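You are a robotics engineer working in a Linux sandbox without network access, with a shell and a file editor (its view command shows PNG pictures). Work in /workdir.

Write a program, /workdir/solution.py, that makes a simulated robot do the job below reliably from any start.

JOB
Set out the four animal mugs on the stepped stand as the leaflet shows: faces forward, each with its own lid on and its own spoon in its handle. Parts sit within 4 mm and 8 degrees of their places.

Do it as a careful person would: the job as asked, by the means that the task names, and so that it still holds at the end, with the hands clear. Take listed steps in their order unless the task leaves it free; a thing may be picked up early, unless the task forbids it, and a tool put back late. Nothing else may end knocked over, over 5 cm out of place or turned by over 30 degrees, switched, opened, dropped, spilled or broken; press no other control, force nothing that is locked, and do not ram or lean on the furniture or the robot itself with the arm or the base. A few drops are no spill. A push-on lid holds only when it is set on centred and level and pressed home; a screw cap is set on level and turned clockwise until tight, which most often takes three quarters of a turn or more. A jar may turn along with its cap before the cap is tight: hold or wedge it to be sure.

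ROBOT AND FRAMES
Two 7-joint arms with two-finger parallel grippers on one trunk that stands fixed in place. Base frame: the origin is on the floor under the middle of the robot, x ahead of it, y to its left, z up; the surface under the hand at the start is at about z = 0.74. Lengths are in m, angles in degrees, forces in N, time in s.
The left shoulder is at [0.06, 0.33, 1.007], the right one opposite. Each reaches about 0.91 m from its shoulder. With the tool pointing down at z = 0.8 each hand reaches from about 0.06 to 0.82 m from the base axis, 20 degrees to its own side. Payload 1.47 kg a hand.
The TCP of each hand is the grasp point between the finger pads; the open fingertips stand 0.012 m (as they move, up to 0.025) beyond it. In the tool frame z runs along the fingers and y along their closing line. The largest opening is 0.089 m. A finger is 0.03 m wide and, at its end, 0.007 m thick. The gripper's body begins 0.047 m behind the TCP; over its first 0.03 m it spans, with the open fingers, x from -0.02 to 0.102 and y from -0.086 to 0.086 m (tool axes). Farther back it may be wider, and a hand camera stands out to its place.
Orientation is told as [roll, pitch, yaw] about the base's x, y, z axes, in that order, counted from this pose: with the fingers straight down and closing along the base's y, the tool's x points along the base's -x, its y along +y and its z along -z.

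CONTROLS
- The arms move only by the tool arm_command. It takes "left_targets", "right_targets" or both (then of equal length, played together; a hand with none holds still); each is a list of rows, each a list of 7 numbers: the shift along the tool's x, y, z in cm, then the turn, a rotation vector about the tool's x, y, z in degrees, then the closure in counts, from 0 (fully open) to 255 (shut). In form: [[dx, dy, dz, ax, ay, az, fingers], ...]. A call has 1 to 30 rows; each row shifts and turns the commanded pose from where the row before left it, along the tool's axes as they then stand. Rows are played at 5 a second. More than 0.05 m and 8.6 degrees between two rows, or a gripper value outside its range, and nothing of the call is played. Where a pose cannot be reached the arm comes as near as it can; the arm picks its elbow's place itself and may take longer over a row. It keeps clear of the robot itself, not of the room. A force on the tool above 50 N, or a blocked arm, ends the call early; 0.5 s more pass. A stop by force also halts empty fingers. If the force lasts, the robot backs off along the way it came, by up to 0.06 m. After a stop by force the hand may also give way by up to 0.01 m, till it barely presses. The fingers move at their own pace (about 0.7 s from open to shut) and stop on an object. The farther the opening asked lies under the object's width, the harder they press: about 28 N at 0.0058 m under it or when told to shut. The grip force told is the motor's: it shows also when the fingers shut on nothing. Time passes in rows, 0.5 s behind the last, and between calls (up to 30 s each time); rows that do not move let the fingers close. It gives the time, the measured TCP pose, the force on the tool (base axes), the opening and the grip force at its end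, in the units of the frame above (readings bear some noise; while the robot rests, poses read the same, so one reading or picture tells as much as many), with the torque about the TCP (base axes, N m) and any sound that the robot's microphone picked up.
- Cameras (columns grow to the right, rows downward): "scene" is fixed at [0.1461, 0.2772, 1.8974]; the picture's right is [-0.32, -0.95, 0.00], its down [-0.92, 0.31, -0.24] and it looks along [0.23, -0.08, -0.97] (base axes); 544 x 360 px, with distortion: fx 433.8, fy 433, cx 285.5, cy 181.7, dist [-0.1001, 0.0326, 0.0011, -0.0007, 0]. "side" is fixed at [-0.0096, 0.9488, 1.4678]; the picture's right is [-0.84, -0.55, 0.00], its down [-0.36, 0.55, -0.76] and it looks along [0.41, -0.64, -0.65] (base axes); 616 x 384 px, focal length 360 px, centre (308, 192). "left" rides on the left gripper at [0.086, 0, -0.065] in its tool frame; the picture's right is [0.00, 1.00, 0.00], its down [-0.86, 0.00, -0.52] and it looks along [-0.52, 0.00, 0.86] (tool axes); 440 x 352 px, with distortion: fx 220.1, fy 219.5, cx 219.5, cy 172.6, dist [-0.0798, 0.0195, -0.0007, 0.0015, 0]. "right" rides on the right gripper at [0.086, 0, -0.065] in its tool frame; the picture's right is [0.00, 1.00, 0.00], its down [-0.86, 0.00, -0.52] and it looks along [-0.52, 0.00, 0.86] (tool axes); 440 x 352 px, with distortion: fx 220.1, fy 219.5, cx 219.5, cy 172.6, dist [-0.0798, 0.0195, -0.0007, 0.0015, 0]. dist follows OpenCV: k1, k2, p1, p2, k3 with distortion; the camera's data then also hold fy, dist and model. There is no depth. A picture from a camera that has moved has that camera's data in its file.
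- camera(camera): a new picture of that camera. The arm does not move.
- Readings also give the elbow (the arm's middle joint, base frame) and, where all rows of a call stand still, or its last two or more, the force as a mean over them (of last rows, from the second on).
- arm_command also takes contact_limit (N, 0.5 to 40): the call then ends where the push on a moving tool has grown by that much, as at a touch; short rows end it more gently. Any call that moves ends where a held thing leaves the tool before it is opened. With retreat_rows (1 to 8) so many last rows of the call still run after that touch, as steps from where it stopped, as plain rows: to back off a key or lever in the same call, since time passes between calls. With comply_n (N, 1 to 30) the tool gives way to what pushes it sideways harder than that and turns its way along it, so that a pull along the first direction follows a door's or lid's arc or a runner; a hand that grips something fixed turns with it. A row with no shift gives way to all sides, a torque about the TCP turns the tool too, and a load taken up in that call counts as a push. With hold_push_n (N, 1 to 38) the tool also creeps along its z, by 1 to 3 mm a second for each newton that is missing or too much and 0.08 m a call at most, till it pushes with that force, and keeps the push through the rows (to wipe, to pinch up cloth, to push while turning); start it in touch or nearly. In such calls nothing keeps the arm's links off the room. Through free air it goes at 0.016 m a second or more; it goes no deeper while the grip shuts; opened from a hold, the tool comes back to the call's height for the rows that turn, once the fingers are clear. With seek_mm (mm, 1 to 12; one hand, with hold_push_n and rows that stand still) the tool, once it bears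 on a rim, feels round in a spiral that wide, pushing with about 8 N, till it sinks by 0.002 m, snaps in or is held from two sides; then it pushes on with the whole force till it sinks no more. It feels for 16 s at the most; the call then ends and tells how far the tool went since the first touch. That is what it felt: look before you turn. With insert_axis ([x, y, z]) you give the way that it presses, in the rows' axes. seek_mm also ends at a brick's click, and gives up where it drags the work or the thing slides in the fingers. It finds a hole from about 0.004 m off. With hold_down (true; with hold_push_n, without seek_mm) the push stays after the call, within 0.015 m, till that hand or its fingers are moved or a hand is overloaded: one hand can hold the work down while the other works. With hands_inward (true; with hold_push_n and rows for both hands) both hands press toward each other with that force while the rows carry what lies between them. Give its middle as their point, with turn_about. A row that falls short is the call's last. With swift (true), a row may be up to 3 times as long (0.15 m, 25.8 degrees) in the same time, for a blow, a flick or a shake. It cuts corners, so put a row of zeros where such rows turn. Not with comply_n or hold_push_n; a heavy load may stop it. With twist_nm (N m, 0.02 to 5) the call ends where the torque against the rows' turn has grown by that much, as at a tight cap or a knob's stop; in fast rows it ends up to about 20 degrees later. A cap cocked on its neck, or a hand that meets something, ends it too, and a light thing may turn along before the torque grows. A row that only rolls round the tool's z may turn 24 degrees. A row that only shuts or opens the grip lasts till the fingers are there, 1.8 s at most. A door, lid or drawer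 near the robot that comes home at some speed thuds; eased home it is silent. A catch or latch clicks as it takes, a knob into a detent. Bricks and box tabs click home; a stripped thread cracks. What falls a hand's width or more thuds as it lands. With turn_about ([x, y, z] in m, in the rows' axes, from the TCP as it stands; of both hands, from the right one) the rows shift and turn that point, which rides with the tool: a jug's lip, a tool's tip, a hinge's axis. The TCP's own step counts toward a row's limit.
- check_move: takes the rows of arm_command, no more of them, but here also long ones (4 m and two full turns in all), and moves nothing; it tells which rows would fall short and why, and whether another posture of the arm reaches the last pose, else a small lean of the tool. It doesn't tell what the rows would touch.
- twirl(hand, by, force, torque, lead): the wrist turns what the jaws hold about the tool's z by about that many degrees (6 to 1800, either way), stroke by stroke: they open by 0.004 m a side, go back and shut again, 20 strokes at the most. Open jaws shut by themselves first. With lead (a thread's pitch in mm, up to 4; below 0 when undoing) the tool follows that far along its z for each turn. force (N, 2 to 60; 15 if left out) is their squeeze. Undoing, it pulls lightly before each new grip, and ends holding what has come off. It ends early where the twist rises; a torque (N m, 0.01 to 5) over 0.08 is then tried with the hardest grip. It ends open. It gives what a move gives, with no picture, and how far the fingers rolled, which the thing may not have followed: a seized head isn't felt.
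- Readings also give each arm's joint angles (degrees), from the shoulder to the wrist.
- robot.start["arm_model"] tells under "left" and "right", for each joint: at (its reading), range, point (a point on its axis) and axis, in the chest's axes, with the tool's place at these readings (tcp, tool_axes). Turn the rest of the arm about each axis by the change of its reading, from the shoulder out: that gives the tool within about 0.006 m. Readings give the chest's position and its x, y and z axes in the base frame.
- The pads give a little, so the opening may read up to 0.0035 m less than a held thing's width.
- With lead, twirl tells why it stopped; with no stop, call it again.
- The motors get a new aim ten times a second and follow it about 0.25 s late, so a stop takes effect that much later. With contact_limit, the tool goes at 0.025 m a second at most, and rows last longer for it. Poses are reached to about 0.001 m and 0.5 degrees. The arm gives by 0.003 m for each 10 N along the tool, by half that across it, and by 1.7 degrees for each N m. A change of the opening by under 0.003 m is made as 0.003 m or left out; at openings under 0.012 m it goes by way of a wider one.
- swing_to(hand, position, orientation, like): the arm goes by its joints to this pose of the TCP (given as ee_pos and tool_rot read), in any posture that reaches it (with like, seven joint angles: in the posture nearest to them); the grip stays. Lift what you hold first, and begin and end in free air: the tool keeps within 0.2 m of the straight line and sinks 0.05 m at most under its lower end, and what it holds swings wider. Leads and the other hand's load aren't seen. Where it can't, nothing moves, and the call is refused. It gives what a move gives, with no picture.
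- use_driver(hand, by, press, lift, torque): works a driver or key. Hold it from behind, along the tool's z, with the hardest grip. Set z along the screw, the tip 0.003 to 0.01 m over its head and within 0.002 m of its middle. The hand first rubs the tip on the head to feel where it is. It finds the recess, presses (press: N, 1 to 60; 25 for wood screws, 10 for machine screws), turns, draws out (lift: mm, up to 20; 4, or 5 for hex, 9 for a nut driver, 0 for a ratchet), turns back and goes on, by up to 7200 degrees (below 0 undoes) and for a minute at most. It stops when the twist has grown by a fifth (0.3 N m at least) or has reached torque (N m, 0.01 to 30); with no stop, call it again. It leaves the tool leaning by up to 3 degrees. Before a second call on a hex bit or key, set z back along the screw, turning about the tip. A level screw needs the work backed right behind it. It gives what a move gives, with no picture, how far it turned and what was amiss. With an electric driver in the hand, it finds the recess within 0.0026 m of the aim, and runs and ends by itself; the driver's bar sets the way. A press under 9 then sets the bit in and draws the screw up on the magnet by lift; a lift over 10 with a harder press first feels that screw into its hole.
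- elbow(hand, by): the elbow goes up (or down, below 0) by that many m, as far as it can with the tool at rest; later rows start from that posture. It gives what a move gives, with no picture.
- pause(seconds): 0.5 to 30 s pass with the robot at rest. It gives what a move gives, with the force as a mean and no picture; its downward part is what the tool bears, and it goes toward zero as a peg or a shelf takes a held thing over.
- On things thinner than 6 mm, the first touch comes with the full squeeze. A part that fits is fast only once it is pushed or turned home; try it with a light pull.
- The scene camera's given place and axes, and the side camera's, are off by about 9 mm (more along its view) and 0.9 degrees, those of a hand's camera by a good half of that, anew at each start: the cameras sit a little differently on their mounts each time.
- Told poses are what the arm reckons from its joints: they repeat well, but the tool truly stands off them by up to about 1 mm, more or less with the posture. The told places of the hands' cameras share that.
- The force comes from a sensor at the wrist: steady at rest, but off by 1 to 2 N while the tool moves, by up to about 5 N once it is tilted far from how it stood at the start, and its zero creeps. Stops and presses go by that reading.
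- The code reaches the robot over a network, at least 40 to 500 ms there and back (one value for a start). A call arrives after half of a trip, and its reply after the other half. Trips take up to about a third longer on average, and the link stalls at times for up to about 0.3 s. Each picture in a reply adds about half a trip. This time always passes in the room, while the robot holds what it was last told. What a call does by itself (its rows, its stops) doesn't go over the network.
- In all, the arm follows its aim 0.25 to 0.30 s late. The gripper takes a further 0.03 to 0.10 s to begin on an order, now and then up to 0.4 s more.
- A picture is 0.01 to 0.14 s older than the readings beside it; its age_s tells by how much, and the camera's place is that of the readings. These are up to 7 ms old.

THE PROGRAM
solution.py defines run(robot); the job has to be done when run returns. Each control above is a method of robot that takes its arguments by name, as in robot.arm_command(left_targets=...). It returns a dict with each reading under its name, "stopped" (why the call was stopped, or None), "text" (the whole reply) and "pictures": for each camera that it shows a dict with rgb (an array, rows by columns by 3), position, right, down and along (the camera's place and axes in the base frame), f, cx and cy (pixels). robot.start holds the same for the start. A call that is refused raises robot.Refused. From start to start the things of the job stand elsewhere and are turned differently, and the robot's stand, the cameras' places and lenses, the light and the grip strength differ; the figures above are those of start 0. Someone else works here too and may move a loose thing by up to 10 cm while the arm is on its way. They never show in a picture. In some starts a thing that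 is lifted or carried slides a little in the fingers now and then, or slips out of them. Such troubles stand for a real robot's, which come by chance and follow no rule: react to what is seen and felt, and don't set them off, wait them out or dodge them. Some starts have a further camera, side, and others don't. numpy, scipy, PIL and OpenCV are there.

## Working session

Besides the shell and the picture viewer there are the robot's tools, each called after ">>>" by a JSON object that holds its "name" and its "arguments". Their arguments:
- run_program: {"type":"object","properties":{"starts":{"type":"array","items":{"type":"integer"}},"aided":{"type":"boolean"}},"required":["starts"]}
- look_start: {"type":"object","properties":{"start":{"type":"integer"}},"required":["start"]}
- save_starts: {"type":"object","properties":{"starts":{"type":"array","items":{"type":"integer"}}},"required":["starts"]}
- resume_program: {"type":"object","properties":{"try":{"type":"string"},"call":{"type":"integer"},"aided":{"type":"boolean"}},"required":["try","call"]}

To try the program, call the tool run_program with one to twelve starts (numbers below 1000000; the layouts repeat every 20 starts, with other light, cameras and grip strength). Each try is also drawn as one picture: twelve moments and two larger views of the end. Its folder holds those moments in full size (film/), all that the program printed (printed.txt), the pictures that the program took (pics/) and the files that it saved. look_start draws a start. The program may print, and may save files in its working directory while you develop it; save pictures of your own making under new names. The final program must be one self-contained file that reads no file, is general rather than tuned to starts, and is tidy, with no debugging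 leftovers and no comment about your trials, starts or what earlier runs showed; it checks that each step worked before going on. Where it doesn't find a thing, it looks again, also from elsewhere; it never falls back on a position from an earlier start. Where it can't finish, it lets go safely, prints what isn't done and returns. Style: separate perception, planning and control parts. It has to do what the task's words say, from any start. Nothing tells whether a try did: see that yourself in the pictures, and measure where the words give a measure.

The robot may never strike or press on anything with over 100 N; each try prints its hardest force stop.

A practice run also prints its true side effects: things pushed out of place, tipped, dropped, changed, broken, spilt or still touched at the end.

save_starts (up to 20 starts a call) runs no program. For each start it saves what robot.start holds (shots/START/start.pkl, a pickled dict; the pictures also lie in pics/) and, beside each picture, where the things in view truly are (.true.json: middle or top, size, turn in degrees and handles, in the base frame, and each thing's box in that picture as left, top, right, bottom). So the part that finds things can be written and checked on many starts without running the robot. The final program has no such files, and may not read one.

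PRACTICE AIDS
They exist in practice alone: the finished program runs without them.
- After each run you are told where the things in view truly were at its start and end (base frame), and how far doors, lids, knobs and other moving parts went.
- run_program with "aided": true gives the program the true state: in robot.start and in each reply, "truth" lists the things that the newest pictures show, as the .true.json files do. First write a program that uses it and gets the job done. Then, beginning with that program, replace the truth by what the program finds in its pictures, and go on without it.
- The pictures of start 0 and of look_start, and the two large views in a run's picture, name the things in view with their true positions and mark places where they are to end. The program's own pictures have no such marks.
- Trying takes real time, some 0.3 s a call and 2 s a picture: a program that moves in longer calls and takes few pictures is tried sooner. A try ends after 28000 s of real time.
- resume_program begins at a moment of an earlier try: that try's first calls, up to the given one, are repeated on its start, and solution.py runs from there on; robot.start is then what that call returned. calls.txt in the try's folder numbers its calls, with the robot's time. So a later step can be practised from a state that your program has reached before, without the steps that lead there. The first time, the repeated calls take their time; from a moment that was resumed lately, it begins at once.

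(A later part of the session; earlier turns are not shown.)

>>> {"name": "run_program", "arguments": {"starts": [358,359,360,361,362,363,364,365,367,368,369,370], "aided": true}}

```text
start 358: the program ran to its end; ended at 677 s after 452 calls; force stops 0; side effects: none; picture: runs/028_start358/film.png
truly, at the start (base frame, m): stepped mug stand middle [0.38, 0.202, 0.773], turned -87.0 degrees; bunny mug middle [0.316, 0.457, 0.776], turned -99.0 degrees; bunny lid middle [0.577, 0.252, 0.762], turned -3.0 degrees; pink china spoon middle [0.449, -0.058, 0.803], turned -78.0 degrees; frog mug middle [0.53, 0.625, 0.776], turned -155.0 degrees; frog lid middle [0.282, -0.245, 0.758], turned 52.0 degrees; green china spoon middle [0.471, -0.16, 0.803], turned -78.0 degrees; fox mug middle [0.452, 0.473, 0.776], turned -146.0 degrees; fox lid middle [0.572, -0.167, 0.758], turned 112.0 degrees; orange china spoon middle [0.46, -0.109, 0.803], turned -78.0 degrees; koala mug middle [0.305, 0.658, 0.776], turned 121.0 degrees; koala lid middle [0.307, -0.058, 0.758], turned 67.0 degrees; grey china spoon middle [0.438, -0.008, 0.803], turned -78.0 degrees; spoon block middle [0.456, -0.084, 0.758], turned -78.0 degrees; mug display leaflet middle [0.758, 0.202, 0.873], turned -95.0 degrees
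truly, at the end (base frame, m): stepped mug stand middle [0.38, 0.202, 0.773], turned -87.0 degrees; bunny mug middle [0.436, 0.283, 0.838], turned -87.0 degrees; bunny lid middle [0.435, 0.301, 0.889], turned -87.0 degrees; pink china spoon middle [0.438, 0.237, 0.877], turned -87.0 degrees; frog mug middle [0.444, 0.127, 0.838], turned -87.0 degrees; frog lid middle [0.443, 0.144, 0.885], turned -88.0 degrees; green china spoon middle [0.446, 0.081, 0.877], turned -87.0 degrees; fox mug middle [0.321, 0.277, 0.8], turned -88.0 degrees; fox lid middle [0.32, 0.293, 0.847], turned -88.0 degrees; orange china spoon middle [0.323, 0.231, 0.839], turned -87.0 degrees; koala mug middle [0.33, 0.122, 0.8], turned -87.0 degrees; koala lid middle [0.329, 0.139, 0.847], turned -88.0 degrees; grey china spoon middle [0.332, 0.076, 0.839], turned -87.0 degrees; red glass pane middle [0.355, -0.645, 0.794], turned -90.0 degrees; red glass pane middle [0.355, -0.725, 0.794], turned -90.0 degrees; red glass pane middle [0.355, -0.805, 0.794], turned -90.0 degrees
All parts are in their places.

start 359: the program ran to its end; ended at 758 s after 468 calls; force stops 0; side effects: none; picture: runs/028_start359/film.png
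truly, at the start (base frame, m): stepped mug stand middle [0.397, 0.163, 0.773], turned -89.0 degrees; bunny mug middle [0.379, 0.442, 0.776], turned 69.0 degrees; bunny lid middle [0.433, -0.221, 0.762], turned -104.0 degrees; pink china spoon middle [0.559, -0.023, 0.803], turned -89.0 degrees; frog mug middle [0.465, 0.603, 0.776], turned -50.0 degrees; frog lid middle [0.326, -0.06, 0.758], turned -111.0 degrees; green china spoon middle [0.561, -0.127, 0.803], turned -89.0 degrees; fox mug middle [0.555, 0.435, 0.776], turned -44.0 degrees; fox lid middle [0.322, -0.202, 0.758], turned 99.0 degrees; orange china spoon middle [0.56, -0.075, 0.803], turned -89.0 degrees; koala mug middle [0.319, 0.597, 0.776], turned 84.0 degrees; koala lid middle [0.463, -0.102, 0.758], turned -73.0 degrees; grey china spoon middle [0.558, 0.029, 0.803], turned -89.0 degrees; spoon block middle [0.561, -0.049, 0.758], turned -89.0 degrees; mug display leaflet middle [0.74, -0.026, 0.873], turned -89.0 degrees
truly, at the end (base frame, m): stepped mug stand middle [0.397, 0.163, 0.773], turned -89.0 degrees; bunny mug middle [0.458, 0.241, 0.838], turned -89.0 degrees; bunny lid middle [0.458, 0.258, 0.889], turned -89.0 degrees; pink china spoon middle [0.459, 0.195, 0.877], turned -89.0 degrees; frog mug middle [0.459, 0.085, 0.838], turned -90.0 degrees; frog lid middle [0.459, 0.104, 0.885], turned -90.0 degrees; green china spoon middle [0.459, 0.039, 0.877], turned -89.0 degrees; fox mug middle [0.342, 0.24, 0.8], turned -89.0 degrees; fox lid middle [0.343, 0.257, 0.847], turned -89.0 degrees; orange china spoon middle [0.343, 0.193, 0.839], turned -90.0 degrees; koala mug middle [0.343, 0.085, 0.8], turned -90.0 degrees; koala lid middle [0.343, 0.103, 0.847], turned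 -90.0 degrees; grey china spoon middle [0.343, 0.038, 0.839], turned -89.0 degrees; red glass pane middle [0.405, -0.695, 0.794], turned -90.0 degrees
All parts are in their places.

start 360: the program ran to its end; ended at 805 s after 441 calls; force stops 0; side effects: none; picture: runs/028_start360/film.png
truly, at the start (base frame, m): stepped mug stand middle [0.39, 0.209, 0.773], turned -89.0 degrees; bunny mug middle [0.286, 0.487, 0.776], turned -118.0 degrees; bunny lid middle [0.303, -0.253, 0.762], turned 124.0 degrees; pink china spoon middle [0.489, -0.064, 0.803], turned -90.0 degrees; frog mug middle [0.587, 0.589, 0.776], turned 134.0 degrees; frog lid middle [0.262, -0.033, 0.758], turned -83.0 degrees; green china spoon middle [0.489, -0.168, 0.803], turned -90.0 degrees; fox mug middle [0.445, 0.481, 0.776], turned -123.0 degrees; fox lid middle [0.387, -0.134, 0.758], turned -82.0 degrees; orange china spoon middle [0.489, -0.116, 0.803], turned -90.0 degrees; koala mug middle [0.334, 0.696, 0.776], turned -18.0 degrees; koala lid middle [0.655, -0.025, 0.758], turned -176.0 degrees; grey china spoon middle [0.489, -0.012, 0.803], turned -90.0 degrees; mug display leaflet middle [0.734, 0.259, 0.873], turned -84.0 degrees; spoon block middle [0.49, -0.09, 0.758], turned -90.0 degrees
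truly, at the end (base frame, m): stepped mug stand middle [0.39, 0.209, 0.773], turned -89.0 degrees; bunny mug middle [0.449, 0.287, 0.838], turned -89.0 degrees; bunny lid middle [0.449, 0.304, 0.889], turned -88.0 degrees; pink china spoon middle [0.451, 0.241, 0.877], turned -89.0 degrees; frog mug middle [0.452, 0.133, 0.838], turned -89.0 degrees; frog lid middle [0.452, 0.15, 0.885], turned -90.0 degrees; green china spoon middle [0.453, 0.086, 0.877], turned -89.0 degrees; fox mug middle [0.332, 0.286, 0.8], turned -89.0 degrees; fox lid middle [0.332, 0.304, 0.847], turned -90.0 degrees; orange china spoon middle [0.332, 0.239, 0.839], turned -89.0 degrees; koala mug middle [0.337, 0.131, 0.8], turned -89.0 degrees; koala lid middle [0.337, 0.148, 0.847], turned -89.0 degrees; grey china spoon middle [0.338, 0.084, 0.839], turned -89.0 degrees; red glass pane middle [0.355, -0.645, 0.794], turned -90.0 degrees; red glass pane middle [0.355, -0.725, 0.794], turned -90.0 degrees; teal glass pane middle [0.455, -0.645, 0.794], turned -90.0 degrees
All parts are in their places.

start 361: the program ran to its end; ended at 619 s after 417 calls; force stops 0; side effects: none; picture: runs/028_start361/film.png
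truly, at the start (base frame, m): stepped mug stand middle [0.403, 0.19, 0.773], turned 4.0 degrees; bunny mug middle [0.291, 0.486, 0.776], turned -119.0 degrees; bunny lid middle [0.393, -0.208, 0.762], turned 0.0 degrees; pink china spoon middle [0.488, -0.04, 0.803], turned -93.0 degrees; frog mug middle [0.511, 0.625, 0.776], turned -161.0 degrees; frog lid middle [0.267, -0.025, 0.758], turned -90.0 degrees; green china spoon middle [0.483, -0.144, 0.803], turned -93.0 degrees; fox mug middle [0.547, 0.44, 0.776], turned 109.0 degrees; fox lid middle [0.579, -0.038, 0.758], turned -3.0 degrees; orange china spoon middle [0.485, -0.092, 0.803], turned -93.0 degrees; koala mug middle [0.315, 0.669, 0.776], turned -174.0 degrees; koala lid middle [0.386, -0.018, 0.758], turned -90.0 degrees; grey china spoon middle [0.491, 0.012, 0.803], turned -93.0 degrees; spoon block middle [0.488, -0.066, 0.758], turned -93.0 degrees; mug display leaflet middle [0.737, 0.11, 0.873], turned -90.0 degrees
truly, at the end (base frame, m): stepped mug stand middle [0.403, 0.19, 0.773], turned 4.0 degrees; bunny mug middle [0.32, 0.244, 0.838], turned 4.0 degrees; bunny lid middle [0.302, 0.242, 0.889], turned 4.0 degrees; pink china spoon middle [0.367, 0.247, 0.877], turned 4.0 degrees; frog mug middle [0.475, 0.257, 0.838], turned 5.0 degrees; frog lid middle [0.458, 0.255, 0.885], turned 4.0 degrees; green china spoon middle [0.522, 0.26, 0.877], turned 4.0 degrees; fox mug middle [0.33, 0.128, 0.8], turned 4.0 degrees; fox lid middle [0.312, 0.127, 0.847], turned 3.0 degrees; orange china spoon middle [0.377, 0.131, 0.839], turned 4.0 degrees; koala mug middle [0.486, 0.141, 0.8], turned 4.0 degrees; koala lid middle [0.47, 0.14, 0.847], turned 3.0 degrees; grey china spoon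 middle [0.533, 0.145, 0.839], turned 4.0 degrees; red glass pane middle [0.355, -0.645, 0.794], turned -90.0 degrees; red glass pane middle [0.355, -0.725, 0.794], turned -90.0 degrees; red glass pane middle [0.355, -0.805, 0.794], turned -90.0 degrees
All parts are in their places.

start 362: the program ran to its end; ended at 658 s after 430 calls; force stops 0; side effects: none; picture: runs/028_start362/film.png
truly, at the start (base frame, m): stepped mug stand middle [0.377, 0.2, 0.773], turned -92.0 degrees; bunny mug middle [0.307, 0.455, 0.776], turned -7.0 degrees; bunny lid middle [0.403, -0.236, 0.762], turned -95.0 degrees; pink china spoon middle [0.546, -0.092, 0.803], turned -82.0 degrees; frog mug middle [0.455, 0.688, 0.776], turned -66.0 degrees; frog lid middle [0.28, -0.033, 0.758], turned -92.0 degrees; green china spoon middle [0.56, -0.195, 0.803], turned -82.0 degrees; fox mug middle [0.452, 0.469, 0.776], turned -110.0 degrees; fox lid middle [0.39, -0.125, 0.758], turned -117.0 degrees; orange china spoon middle [0.553, -0.144, 0.803], turned -82.0 degrees; koala mug middle [0.301, 0.628, 0.776], turned 108.0 degrees; koala lid middle [0.581, 0.08, 0.758], turned -161.0 degrees; grey china spoon middle [0.539, -0.041, 0.803], turned -82.0 degrees; spoon block middle [0.551, -0.118, 0.758], turned -82.0 degrees
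truly, at the end (base frame, m): stepped mug stand middle [0.377, 0.2, 0.773], turned -92.0 degrees; bunny mug middle [0.439, 0.275, 0.838], turned -92.0 degrees; bunny lid middle [0.439, 0.292, 0.889], turned -92.0 degrees; pink china spoon middle [0.437, 0.228, 0.877], turned -92.0 degrees; frog mug middle [0.434, 0.12, 0.838], turned -92.0 degrees; frog lid middle [0.435, 0.137, 0.885], turned -94.0 degrees; green china spoon middle [0.432, 0.073, 0.877], turned -92.0 degrees; fox mug middle [0.324, 0.279, 0.8], turned -92.0 degrees; fox lid middle [0.325, 0.297, 0.847], turned -93.0 degrees; orange china spoon middle [0.322, 0.233, 0.839], turned -92.0 degrees; koala mug middle [0.32, 0.123, 0.8], turned -93.0 degrees; koala lid middle [0.32, 0.141, 0.847], turned -93.0 degrees; grey china spoon middle [0.317, 0.076, 0.839], turned -92.0 degrees; red glass pane middle [0.355, -0.645, 0.794], turned -90.0 degrees; red glass pane middle [0.355, -0.725, 0.794], turned -90.0 degrees; red glass pane middle [0.355, -0.805, 0.794], turned -90.0 degrees
All parts are in their places.

start 363: the program ran to its end; ended at 818 s after 426 calls; force stops 0; side effects: none; picture: runs/028_start363/film.png
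truly, at the start (base frame, m): stepped mug stand middle [0.385, 0.16, 0.773], turned -90.0 degrees; bunny mug middle [0.273, 0.386, 0.776], turned -94.0 degrees; bunny lid middle [0.573, 0.027, 0.762], turned -43.0 degrees; pink china spoon middle [0.452, -0.098, 0.803], turned -101.0 degrees; frog mug middle [0.444, 0.543, 0.776], turned -53.0 degrees; frog lid middle [0.323, -0.111, 0.758], turned -35.0 degrees; green china spoon middle [0.432, -0.2, 0.803], turned -101.0 degrees; fox mug middle [0.583, 0.392, 0.776], turned 39.0 degrees; fox lid middle [0.563, -0.089, 0.758], turned -5.0 degrees; orange china spoon middle [0.442, -0.149, 0.803], turned -101.0 degrees; koala mug middle [0.295, 0.539, 0.776], turned 64.0 degrees; koala lid middle [0.298, -0.252, 0.758], turned -117.0 degrees; grey china spoon middle [0.461, -0.047, 0.803], turned -101.0 degrees; spoon block middle [0.448, -0.123, 0.758], turned -101.0 degrees; mug display leaflet middle [0.754, 0.071, 0.873], turned -92.0 degrees
truly, at the end (base frame, m): stepped mug stand middle [0.385, 0.16, 0.773], turned -90.0 degrees; bunny mug middle [0.446, 0.237, 0.838], turned -91.0 degrees; bunny lid middle [0.446, 0.255, 0.889], turned -91.0 degrees; pink china spoon middle [0.446, 0.19, 0.877], turned -90.0 degrees; frog mug middle [0.445, 0.083, 0.838], turned -90.0 degrees; frog lid middle [0.445, 0.101, 0.885], turned -90.0 degrees; green china spoon middle [0.446, 0.036, 0.877], turned -91.0 degrees; fox mug middle [0.33, 0.237, 0.8], turned -92.0 degrees; fox lid middle [0.331, 0.255, 0.847], turned -92.0 degrees; orange china spoon middle [0.329, 0.19, 0.839], turned -90.0 degrees; koala mug middle [0.33, 0.083, 0.8], turned -90.0 degrees; koala lid middle [0.33, 0.1, 0.847], turned -91.0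 degrees; grey china spoon middle [0.33, 0.037, 0.839], turned -91.0 degrees; red glass pane middle [0.355, -0.695, 0.794], turned -90.0 degrees; red glass pane middle [0.355, -0.775, 0.794], turned -90.0 degrees; red glass pane middle [0.355, -0.855, 0.794], turned -90.0 degrees
All parts are in their places.

start 364: the program ran to its end; ended at 679 s after 442 calls; force stops 0; side effects: none; picture: runs/028_start364/film.png
truly, at the start (base frame, m): stepped mug stand middle [0.448, 0.254, 0.773], turned -92.0 degrees; bunny mug middle [0.309, 0.503, 0.776], turned -129.0 degrees; bunny lid middle [0.399, -0.205, 0.762], turned 112.0 degrees; pink china spoon middle [0.516, -0.041, 0.803], turned -73.0 degrees; frog mug middle [0.509, 0.65, 0.776], turned -57.0 degrees; frog lid middle [0.252, 0.006, 0.758], turned -94.0 degrees; green china spoon middle [0.546, -0.141, 0.803], turned -73.0 degrees; fox mug middle [0.497, 0.498, 0.776], turned 7.0 degrees; fox lid middle [0.266, -0.13, 0.758], turned -172.0 degrees; orange china spoon middle [0.531, -0.091, 0.803], turned -73.0 degrees; koala mug middle [0.293, 0.694, 0.776], turned -76.0 degrees; koala lid middle [0.373, 0.004, 0.758], turned -76.0 degrees; grey china spoon middle [0.501, 0.009, 0.803], turned -73.0 degrees; spoon block middle [0.525, -0.066, 0.758], turned -73.0 degrees; mug display leaflet middle [0.732, 0.278, 0.873], turned -84.0 degrees
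truly, at the end (base frame, m): stepped mug stand middle [0.448, 0.254, 0.773], turned -92.0 degrees; bunny mug middle [0.512, 0.329, 0.838], turned -92.0 degrees; bunny lid middle [0.513, 0.346, 0.889], turned -92.0 degrees; pink china spoon middle [0.51, 0.283, 0.877], turned -92.0 degrees; frog mug middle [0.505, 0.174, 0.838], turned -93.0 degrees; frog lid middle [0.507, 0.192, 0.885], turned -94.0 degrees; green china spoon middle [0.503, 0.128, 0.877], turned -93.0 degrees; fox mug middle [0.396, 0.334, 0.8], turned -93.0 degrees; fox lid middle [0.397, 0.352, 0.847], turned -93.0 degrees; orange china spoon middle [0.393, 0.288, 0.839], turned -93.0 degrees; koala mug middle [0.389, 0.18, 0.8], turned -92.0 degrees; koala lid middle [0.39, 0.198, 0.847], turned -93.0 degrees; grey china spoon middle [0.388, 0.133, 0.839], turned -92.0 degrees; red glass pane middle [0.355, -0.675, 0.794], turned -90.0 degrees; red glass pane middle [0.355, -0.595, 0.794], turned -90.0 degrees; red glass pane middle [0.355, -0.755, 0.794], turned -90.0 degrees
All parts are in their places.

start 365: the program ran to its end; ended at 1129 s after 646 calls; force stops 0; side effects: none; picture: runs/028_start365/film.png
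truly, at the start (base frame, m): stepped mug stand middle [0.526, 0.309, 0.773], turned -174.0 degrees; bunny mug middle [0.454, 0.548, 0.776], turned -26.0 degrees; bunny lid middle [0.562, -0.203, 0.762], turned -110.0 degrees; pink china spoon middle [0.543, 0.067, 0.803], turned -90.0 degrees; frog mug middle [0.523, 0.761, 0.776], turned 151.0 degrees; frog lid middle [0.447, 0.069, 0.758], turned -158.0 degrees; green china spoon middle [0.544, -0.037, 0.803], turned -90.0 degrees; fox mug middle [0.623, 0.543, 0.776], turned -55.0 degrees; fox lid middle [0.394, -0.068, 0.758], turned -20.0 degrees; orange china spoon middle [0.544, 0.015, 0.803], turned -90.0 degrees; koala mug middle [0.376, 0.715, 0.776], turned -116.0 degrees; koala lid middle [0.697, 0.049, 0.758], turned 91.0 degrees; grey china spoon middle [0.543, 0.119, 0.803], turned -90.0 degrees; spoon block middle [0.545, 0.041, 0.758], turned -90.0 degrees; mug display leaflet middle [0.842, 0.336, 0.873], turned -81.0 degrees
truly, at the end (base frame, m): stepped mug stand middle [0.526, 0.309, 0.773], turned -174.0 degrees; bunny mug middle [0.61, 0.258, 0.838], turned -174.0 degrees; bunny lid middle [0.626, 0.26, 0.889], turned -174.0 degrees; pink china spoon middle [0.564, 0.253, 0.877], turned -174.0 degrees; frog mug middle [0.457, 0.241, 0.838], turned -174.0 degrees; frog lid middle [0.475, 0.244, 0.885], turned -174.0 degrees; green china spoon middle [0.411, 0.237, 0.877], turned -174.0 degrees; fox mug middle [0.598, 0.378, 0.8], turned 166.0 degrees; fox lid middle [0.394, -0.068, 0.758], turned -20.0 degrees; orange china spoon middle [0.544, 0.015, 0.803], turned -89.0 degrees; koala mug middle [0.444, 0.354, 0.8], turned -173.0 degrees; koala lid middle [0.462, 0.356, 0.847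], turned -173.0 degrees; grey china spoon middle [0.397, 0.348, 0.839], turned -174.0 degrees; red glass pane middle [0.455, -0.625, 0.794], turned -90.0 degrees; red glass pane middle [0.455, -0.545, 0.794], turned -90.0 degrees
Not in place: the fox mug (the fingers did not come around the fox mug)
Not in place: the fox lid (not set out)
Not in place: the fox spoon (not set out)

start 367: the program ran to its end; ended at 698 s after 452 calls; force stops 0; side effects: none; picture: runs/028_start367/film.png
truly, at the start (base frame, m): stepped mug stand middle [0.435, 0.26, 0.773], turned -90.0 degrees; bunny mug middle [0.379, 0.482, 0.776], turned -179.0 degrees; bunny lid middle [0.437, -0.074, 0.762], turned -92.0 degrees; pink china spoon middle [0.55, -0.018, 0.803], turned -77.0 degrees; frog mug middle [0.556, 0.62, 0.776], turned 83.0 degrees; frog lid middle [0.328, 0.014, 0.758], turned -4.0 degrees; green china spoon middle [0.574, -0.12, 0.803], turned -77.0 degrees; fox mug middle [0.552, 0.485, 0.776], turned -23.0 degrees; fox lid middle [0.331, -0.107, 0.758], turned 164.0 degrees; orange china spoon middle [0.562, -0.069, 0.803], turned -77.0 degrees; koala mug middle [0.392, 0.649, 0.776], turned 159.0 degrees; koala lid middle [0.443, 0.028, 0.758], turned -79.0 degrees; grey china spoon middle [0.538, 0.032, 0.803], turned -77.0 degrees; spoon block middle [0.557, -0.043, 0.758], turned -77.0 degrees; mug display leaflet middle [0.778, 0.199, 0.873], turned -92.0 degrees
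truly, at the end (base frame, m): stepped mug stand middle [0.435, 0.26, 0.773], turned -90.0 degrees; bunny mug middle [0.495, 0.338, 0.838], turned -91.0 degrees; bunny lid middle [0.496, 0.355, 0.889], turned -91.0 degrees; pink china spoon middle [0.495, 0.291, 0.877], turned -90.0 degrees; frog mug middle [0.495, 0.182, 0.838], turned -91.0 degrees; frog lid middle [0.496, 0.2, 0.885], turned -91.0 degrees; green china spoon middle [0.495, 0.136, 0.877], turned -90.0 degrees; fox mug middle [0.38, 0.338, 0.8], turned -90.0 degrees; fox lid middle [0.38, 0.356, 0.847], turned -91.0 degrees; orange china spoon middle [0.38, 0.292, 0.839], turned -90.0 degrees; koala mug middle [0.381, 0.182, 0.8], turned -91.0 degrees; koala lid middle [0.381, 0.199, 0.847], turned -91.0 degrees; grey china spoon middle [0.38, 0.135, 0.839], turned -90.0 degrees; red glass pane middle [0.405, -0.675, 0.794], turned -90.0 degrees; red glass pane middle [0.405, -0.595, 0.794], turned -90.0 degrees; red glass pane middle [0.405, -0.755, 0.794], turned -90.0 degrees
All parts are in their places.

start 368: the program ran to its end; ended at 788 s after 456 calls; force stops 0; side effects: none; picture: runs/028_start368/film.png
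truly, at the start (base frame, m): stepped mug stand middle [0.407, 0.249, 0.773], turned 88.0 degrees; bunny mug middle [0.475, 0.523, 0.776], turned -118.0 degrees; bunny lid middle [0.47, -0.03, 0.762], turned -126.0 degrees; pink china spoon middle [0.576, 0.031, 0.803], turned -89.0 degrees; frog mug middle [0.539, 0.672, 0.776], turned 27.0 degrees; frog lid middle [0.307, 0.017, 0.758], turned -88.0 degrees; green china spoon middle [0.577, -0.073, 0.803], turned -89.0 degrees; fox mug middle [0.622, 0.42, 0.776], turned -105.0 degrees; fox lid middle [0.509, -0.24, 0.758], turned -90.0 degrees; orange china spoon middle [0.577, -0.021, 0.803], turned -89.0 degrees; koala mug middle [0.35, 0.629, 0.776], turned -82.0 degrees; koala lid middle [0.618, 0.249, 0.758], turned 78.0 degrees; grey china spoon middle [0.576, 0.083, 0.803], turned -89.0 degrees; spoon block middle [0.578, 0.005, 0.758], turned -89.0 degrees
truly, at the end (base frame, m): stepped mug stand middle [0.407, 0.249, 0.773], turned 88.0 degrees; bunny mug middle [0.343, 0.175, 0.838], turned 87.0 degrees; bunny lid middle [0.343, 0.157, 0.889], turned 87.0 degrees; pink china spoon middle [0.345, 0.221, 0.877], turned 87.0 degrees; frog mug middle [0.35, 0.328, 0.838], turned 87.0 degrees; frog lid middle [0.35, 0.311, 0.885], turned 87.0 degrees; green china spoon middle [0.353, 0.374, 0.877], turned 87.0 degrees; fox mug middle [0.458, 0.169, 0.8], turned 85.0 degrees; fox lid middle [0.457, 0.151, 0.847], turned 85.0 degrees; orange china spoon middle [0.462, 0.216, 0.839], turned 87.0 degrees; koala mug middle [0.465, 0.324, 0.8], turned 88.0 degrees; koala lid middle [0.465, 0.306, 0.847], turned 88.0 degrees; grey china spoon middle [0.466, 0.371, 0.839], turned 87.0 degrees; red glass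 pane middle [0.405, -0.675, 0.794], turned -90.0 degrees; red glass pane middle [0.405, -0.595, 0.794], turned -90.0 degrees; red glass pane middle [0.405, -0.755, 0.794], turned -90.0 degrees
All parts are in their places.

start 369: the program ran to its end; ended at 924 s after 479 calls; force stops 0; side effects: none; picture: runs/028_start369/film.png
truly, at the start (base frame, m): stepped mug stand middle [0.491, 0.306, 0.773], turned -174.0 degrees; bunny mug middle [0.267, 0.376, 0.776], turned 83.0 degrees; bunny lid middle [0.424, -0.072, 0.762], turned -75.0 degrees; pink china spoon middle [0.557, 0.065, 0.803], turned -109.0 degrees; frog mug middle [0.497, 0.694, 0.776], turned 166.0 degrees; frog lid middle [0.278, 0.08, 0.758], turned -93.0 degrees; green china spoon middle [0.523, -0.034, 0.803], turned -109.0 degrees; fox mug middle [0.562, 0.535, 0.776], turned 134.0 degrees; fox lid middle [0.314, -0.055, 0.758], turned -178.0 degrees; orange china spoon middle [0.54, 0.015, 0.803], turned -109.0 degrees; koala mug middle [0.31, 0.653, 0.776], turned -109.0 degrees; koala lid middle [0.396, 0.045, 0.758], turned -83.0 degrees; grey china spoon middle [0.574, 0.114, 0.803], turned -109.0 degrees; spoon block middle [0.55, 0.039, 0.758], turned -109.0 degrees; mug display leaflet middle [0.778, 0.302, 0.873], turned -91.0 degrees
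truly, at the end (base frame, m): stepped mug stand middle [0.491, 0.306, 0.773], turned -174.0 degrees; bunny mug middle [0.573, 0.253, 0.838], turned -173.0 degrees; bunny lid middle [0.59, 0.255, 0.889], turned -173.0 degrees; pink china spoon middle [0.527, 0.248, 0.877], turned -174.0 degrees; frog mug middle [0.421, 0.238, 0.838], turned -174.0 degrees; frog lid middle [0.439, 0.24, 0.885], turned -174.0 degrees; green china spoon middle [0.375, 0.233, 0.877], turned -174.0 degrees; fox mug middle [0.562, 0.369, 0.8], turned -174.0 degrees; fox lid middle [0.579, 0.37, 0.847], turned -174.0 degrees; orange china spoon middle [0.517, 0.364, 0.839], turned -175.0 degrees; koala mug middle [0.408, 0.352, 0.8], turned -174.0 degrees; koala lid middle [0.426, 0.353, 0.847], turned -174.0 degrees; grey china spoon middle [0.361, 0.347, 0.839], turned -174.0 degrees; red glass pane middle [0.355, -0.625, 0.794], turned -90.0 degrees; red glass pane middle [0.355, -0.705, 0.794], turned -90.0 degrees; red glass pane middle [0.355, -0.545, 0.794], turned -90.0 degrees
All parts are in their places.

start 370: the program ran to its end; ended at 742 s after 461 calls; force stops 0; side effects: none; picture: runs/028_start370/film.png
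truly, at the start (base frame, m): stepped mug stand middle [0.558, 0.202, 0.773], turned -92.0 degrees; bunny mug middle [0.754, 0.369, 0.776], turned 10.0 degrees; bunny lid middle [0.601, -0.122, 0.762], turned -91.0 degrees; pink china spoon middle [0.722, -0.087, 0.803], turned -74.0 degrees; frog mug middle [0.791, 0.542, 0.776], turned 55.0 degrees; frog lid middle [0.522, -0.013, 0.758], turned 179.0 degrees; green china spoon middle [0.75, -0.187, 0.803], turned -74.0 degrees; fox mug middle [0.613, 0.684, 0.776], turned 110.0 degrees; fox lid middle [0.491, -0.131, 0.758], turned -111.0 degrees; orange china spoon middle [0.736, -0.137, 0.803], turned -74.0 degrees; koala mug middle [0.546, 0.544, 0.776], turned 171.0 degrees; koala lid middle [0.519, -0.271, 0.758], turned 113.0 degrees; grey china spoon middle [0.708, -0.037, 0.803], turned -74.0 degrees
truly, at the end (base frame, m): stepped mug stand middle [0.558, 0.202, 0.773], turned -92.0 degrees; bunny mug middle [0.62, 0.277, 0.838], turned -91.0 degrees; bunny lid middle [0.621, 0.294, 0.889], turned -91.0 degrees; pink china spoon middle [0.619, 0.23, 0.877], turned -92.0 degrees; frog mug middle [0.618, 0.123, 0.838], turned -91.0 degrees; frog lid middle [0.618, 0.141, 0.885], turned -91.0 degrees; green china spoon middle [0.618, 0.077, 0.877], turned -92.0 degrees; fox mug middle [0.506, 0.281, 0.8], turned -92.0 degrees; fox lid middle [0.508, 0.298, 0.847], turned -92.0 degrees; orange china spoon middle [0.504, 0.234, 0.839], turned -92.0 degrees; koala mug middle [0.501, 0.126, 0.8], turned -92.0 degrees; koala lid middle [0.502, 0.144, 0.847], turned -93.0 degrees; grey china spoon middle [0.499, 0.079, 0.839], turned -92.0 degrees
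All parts are in their places.
```

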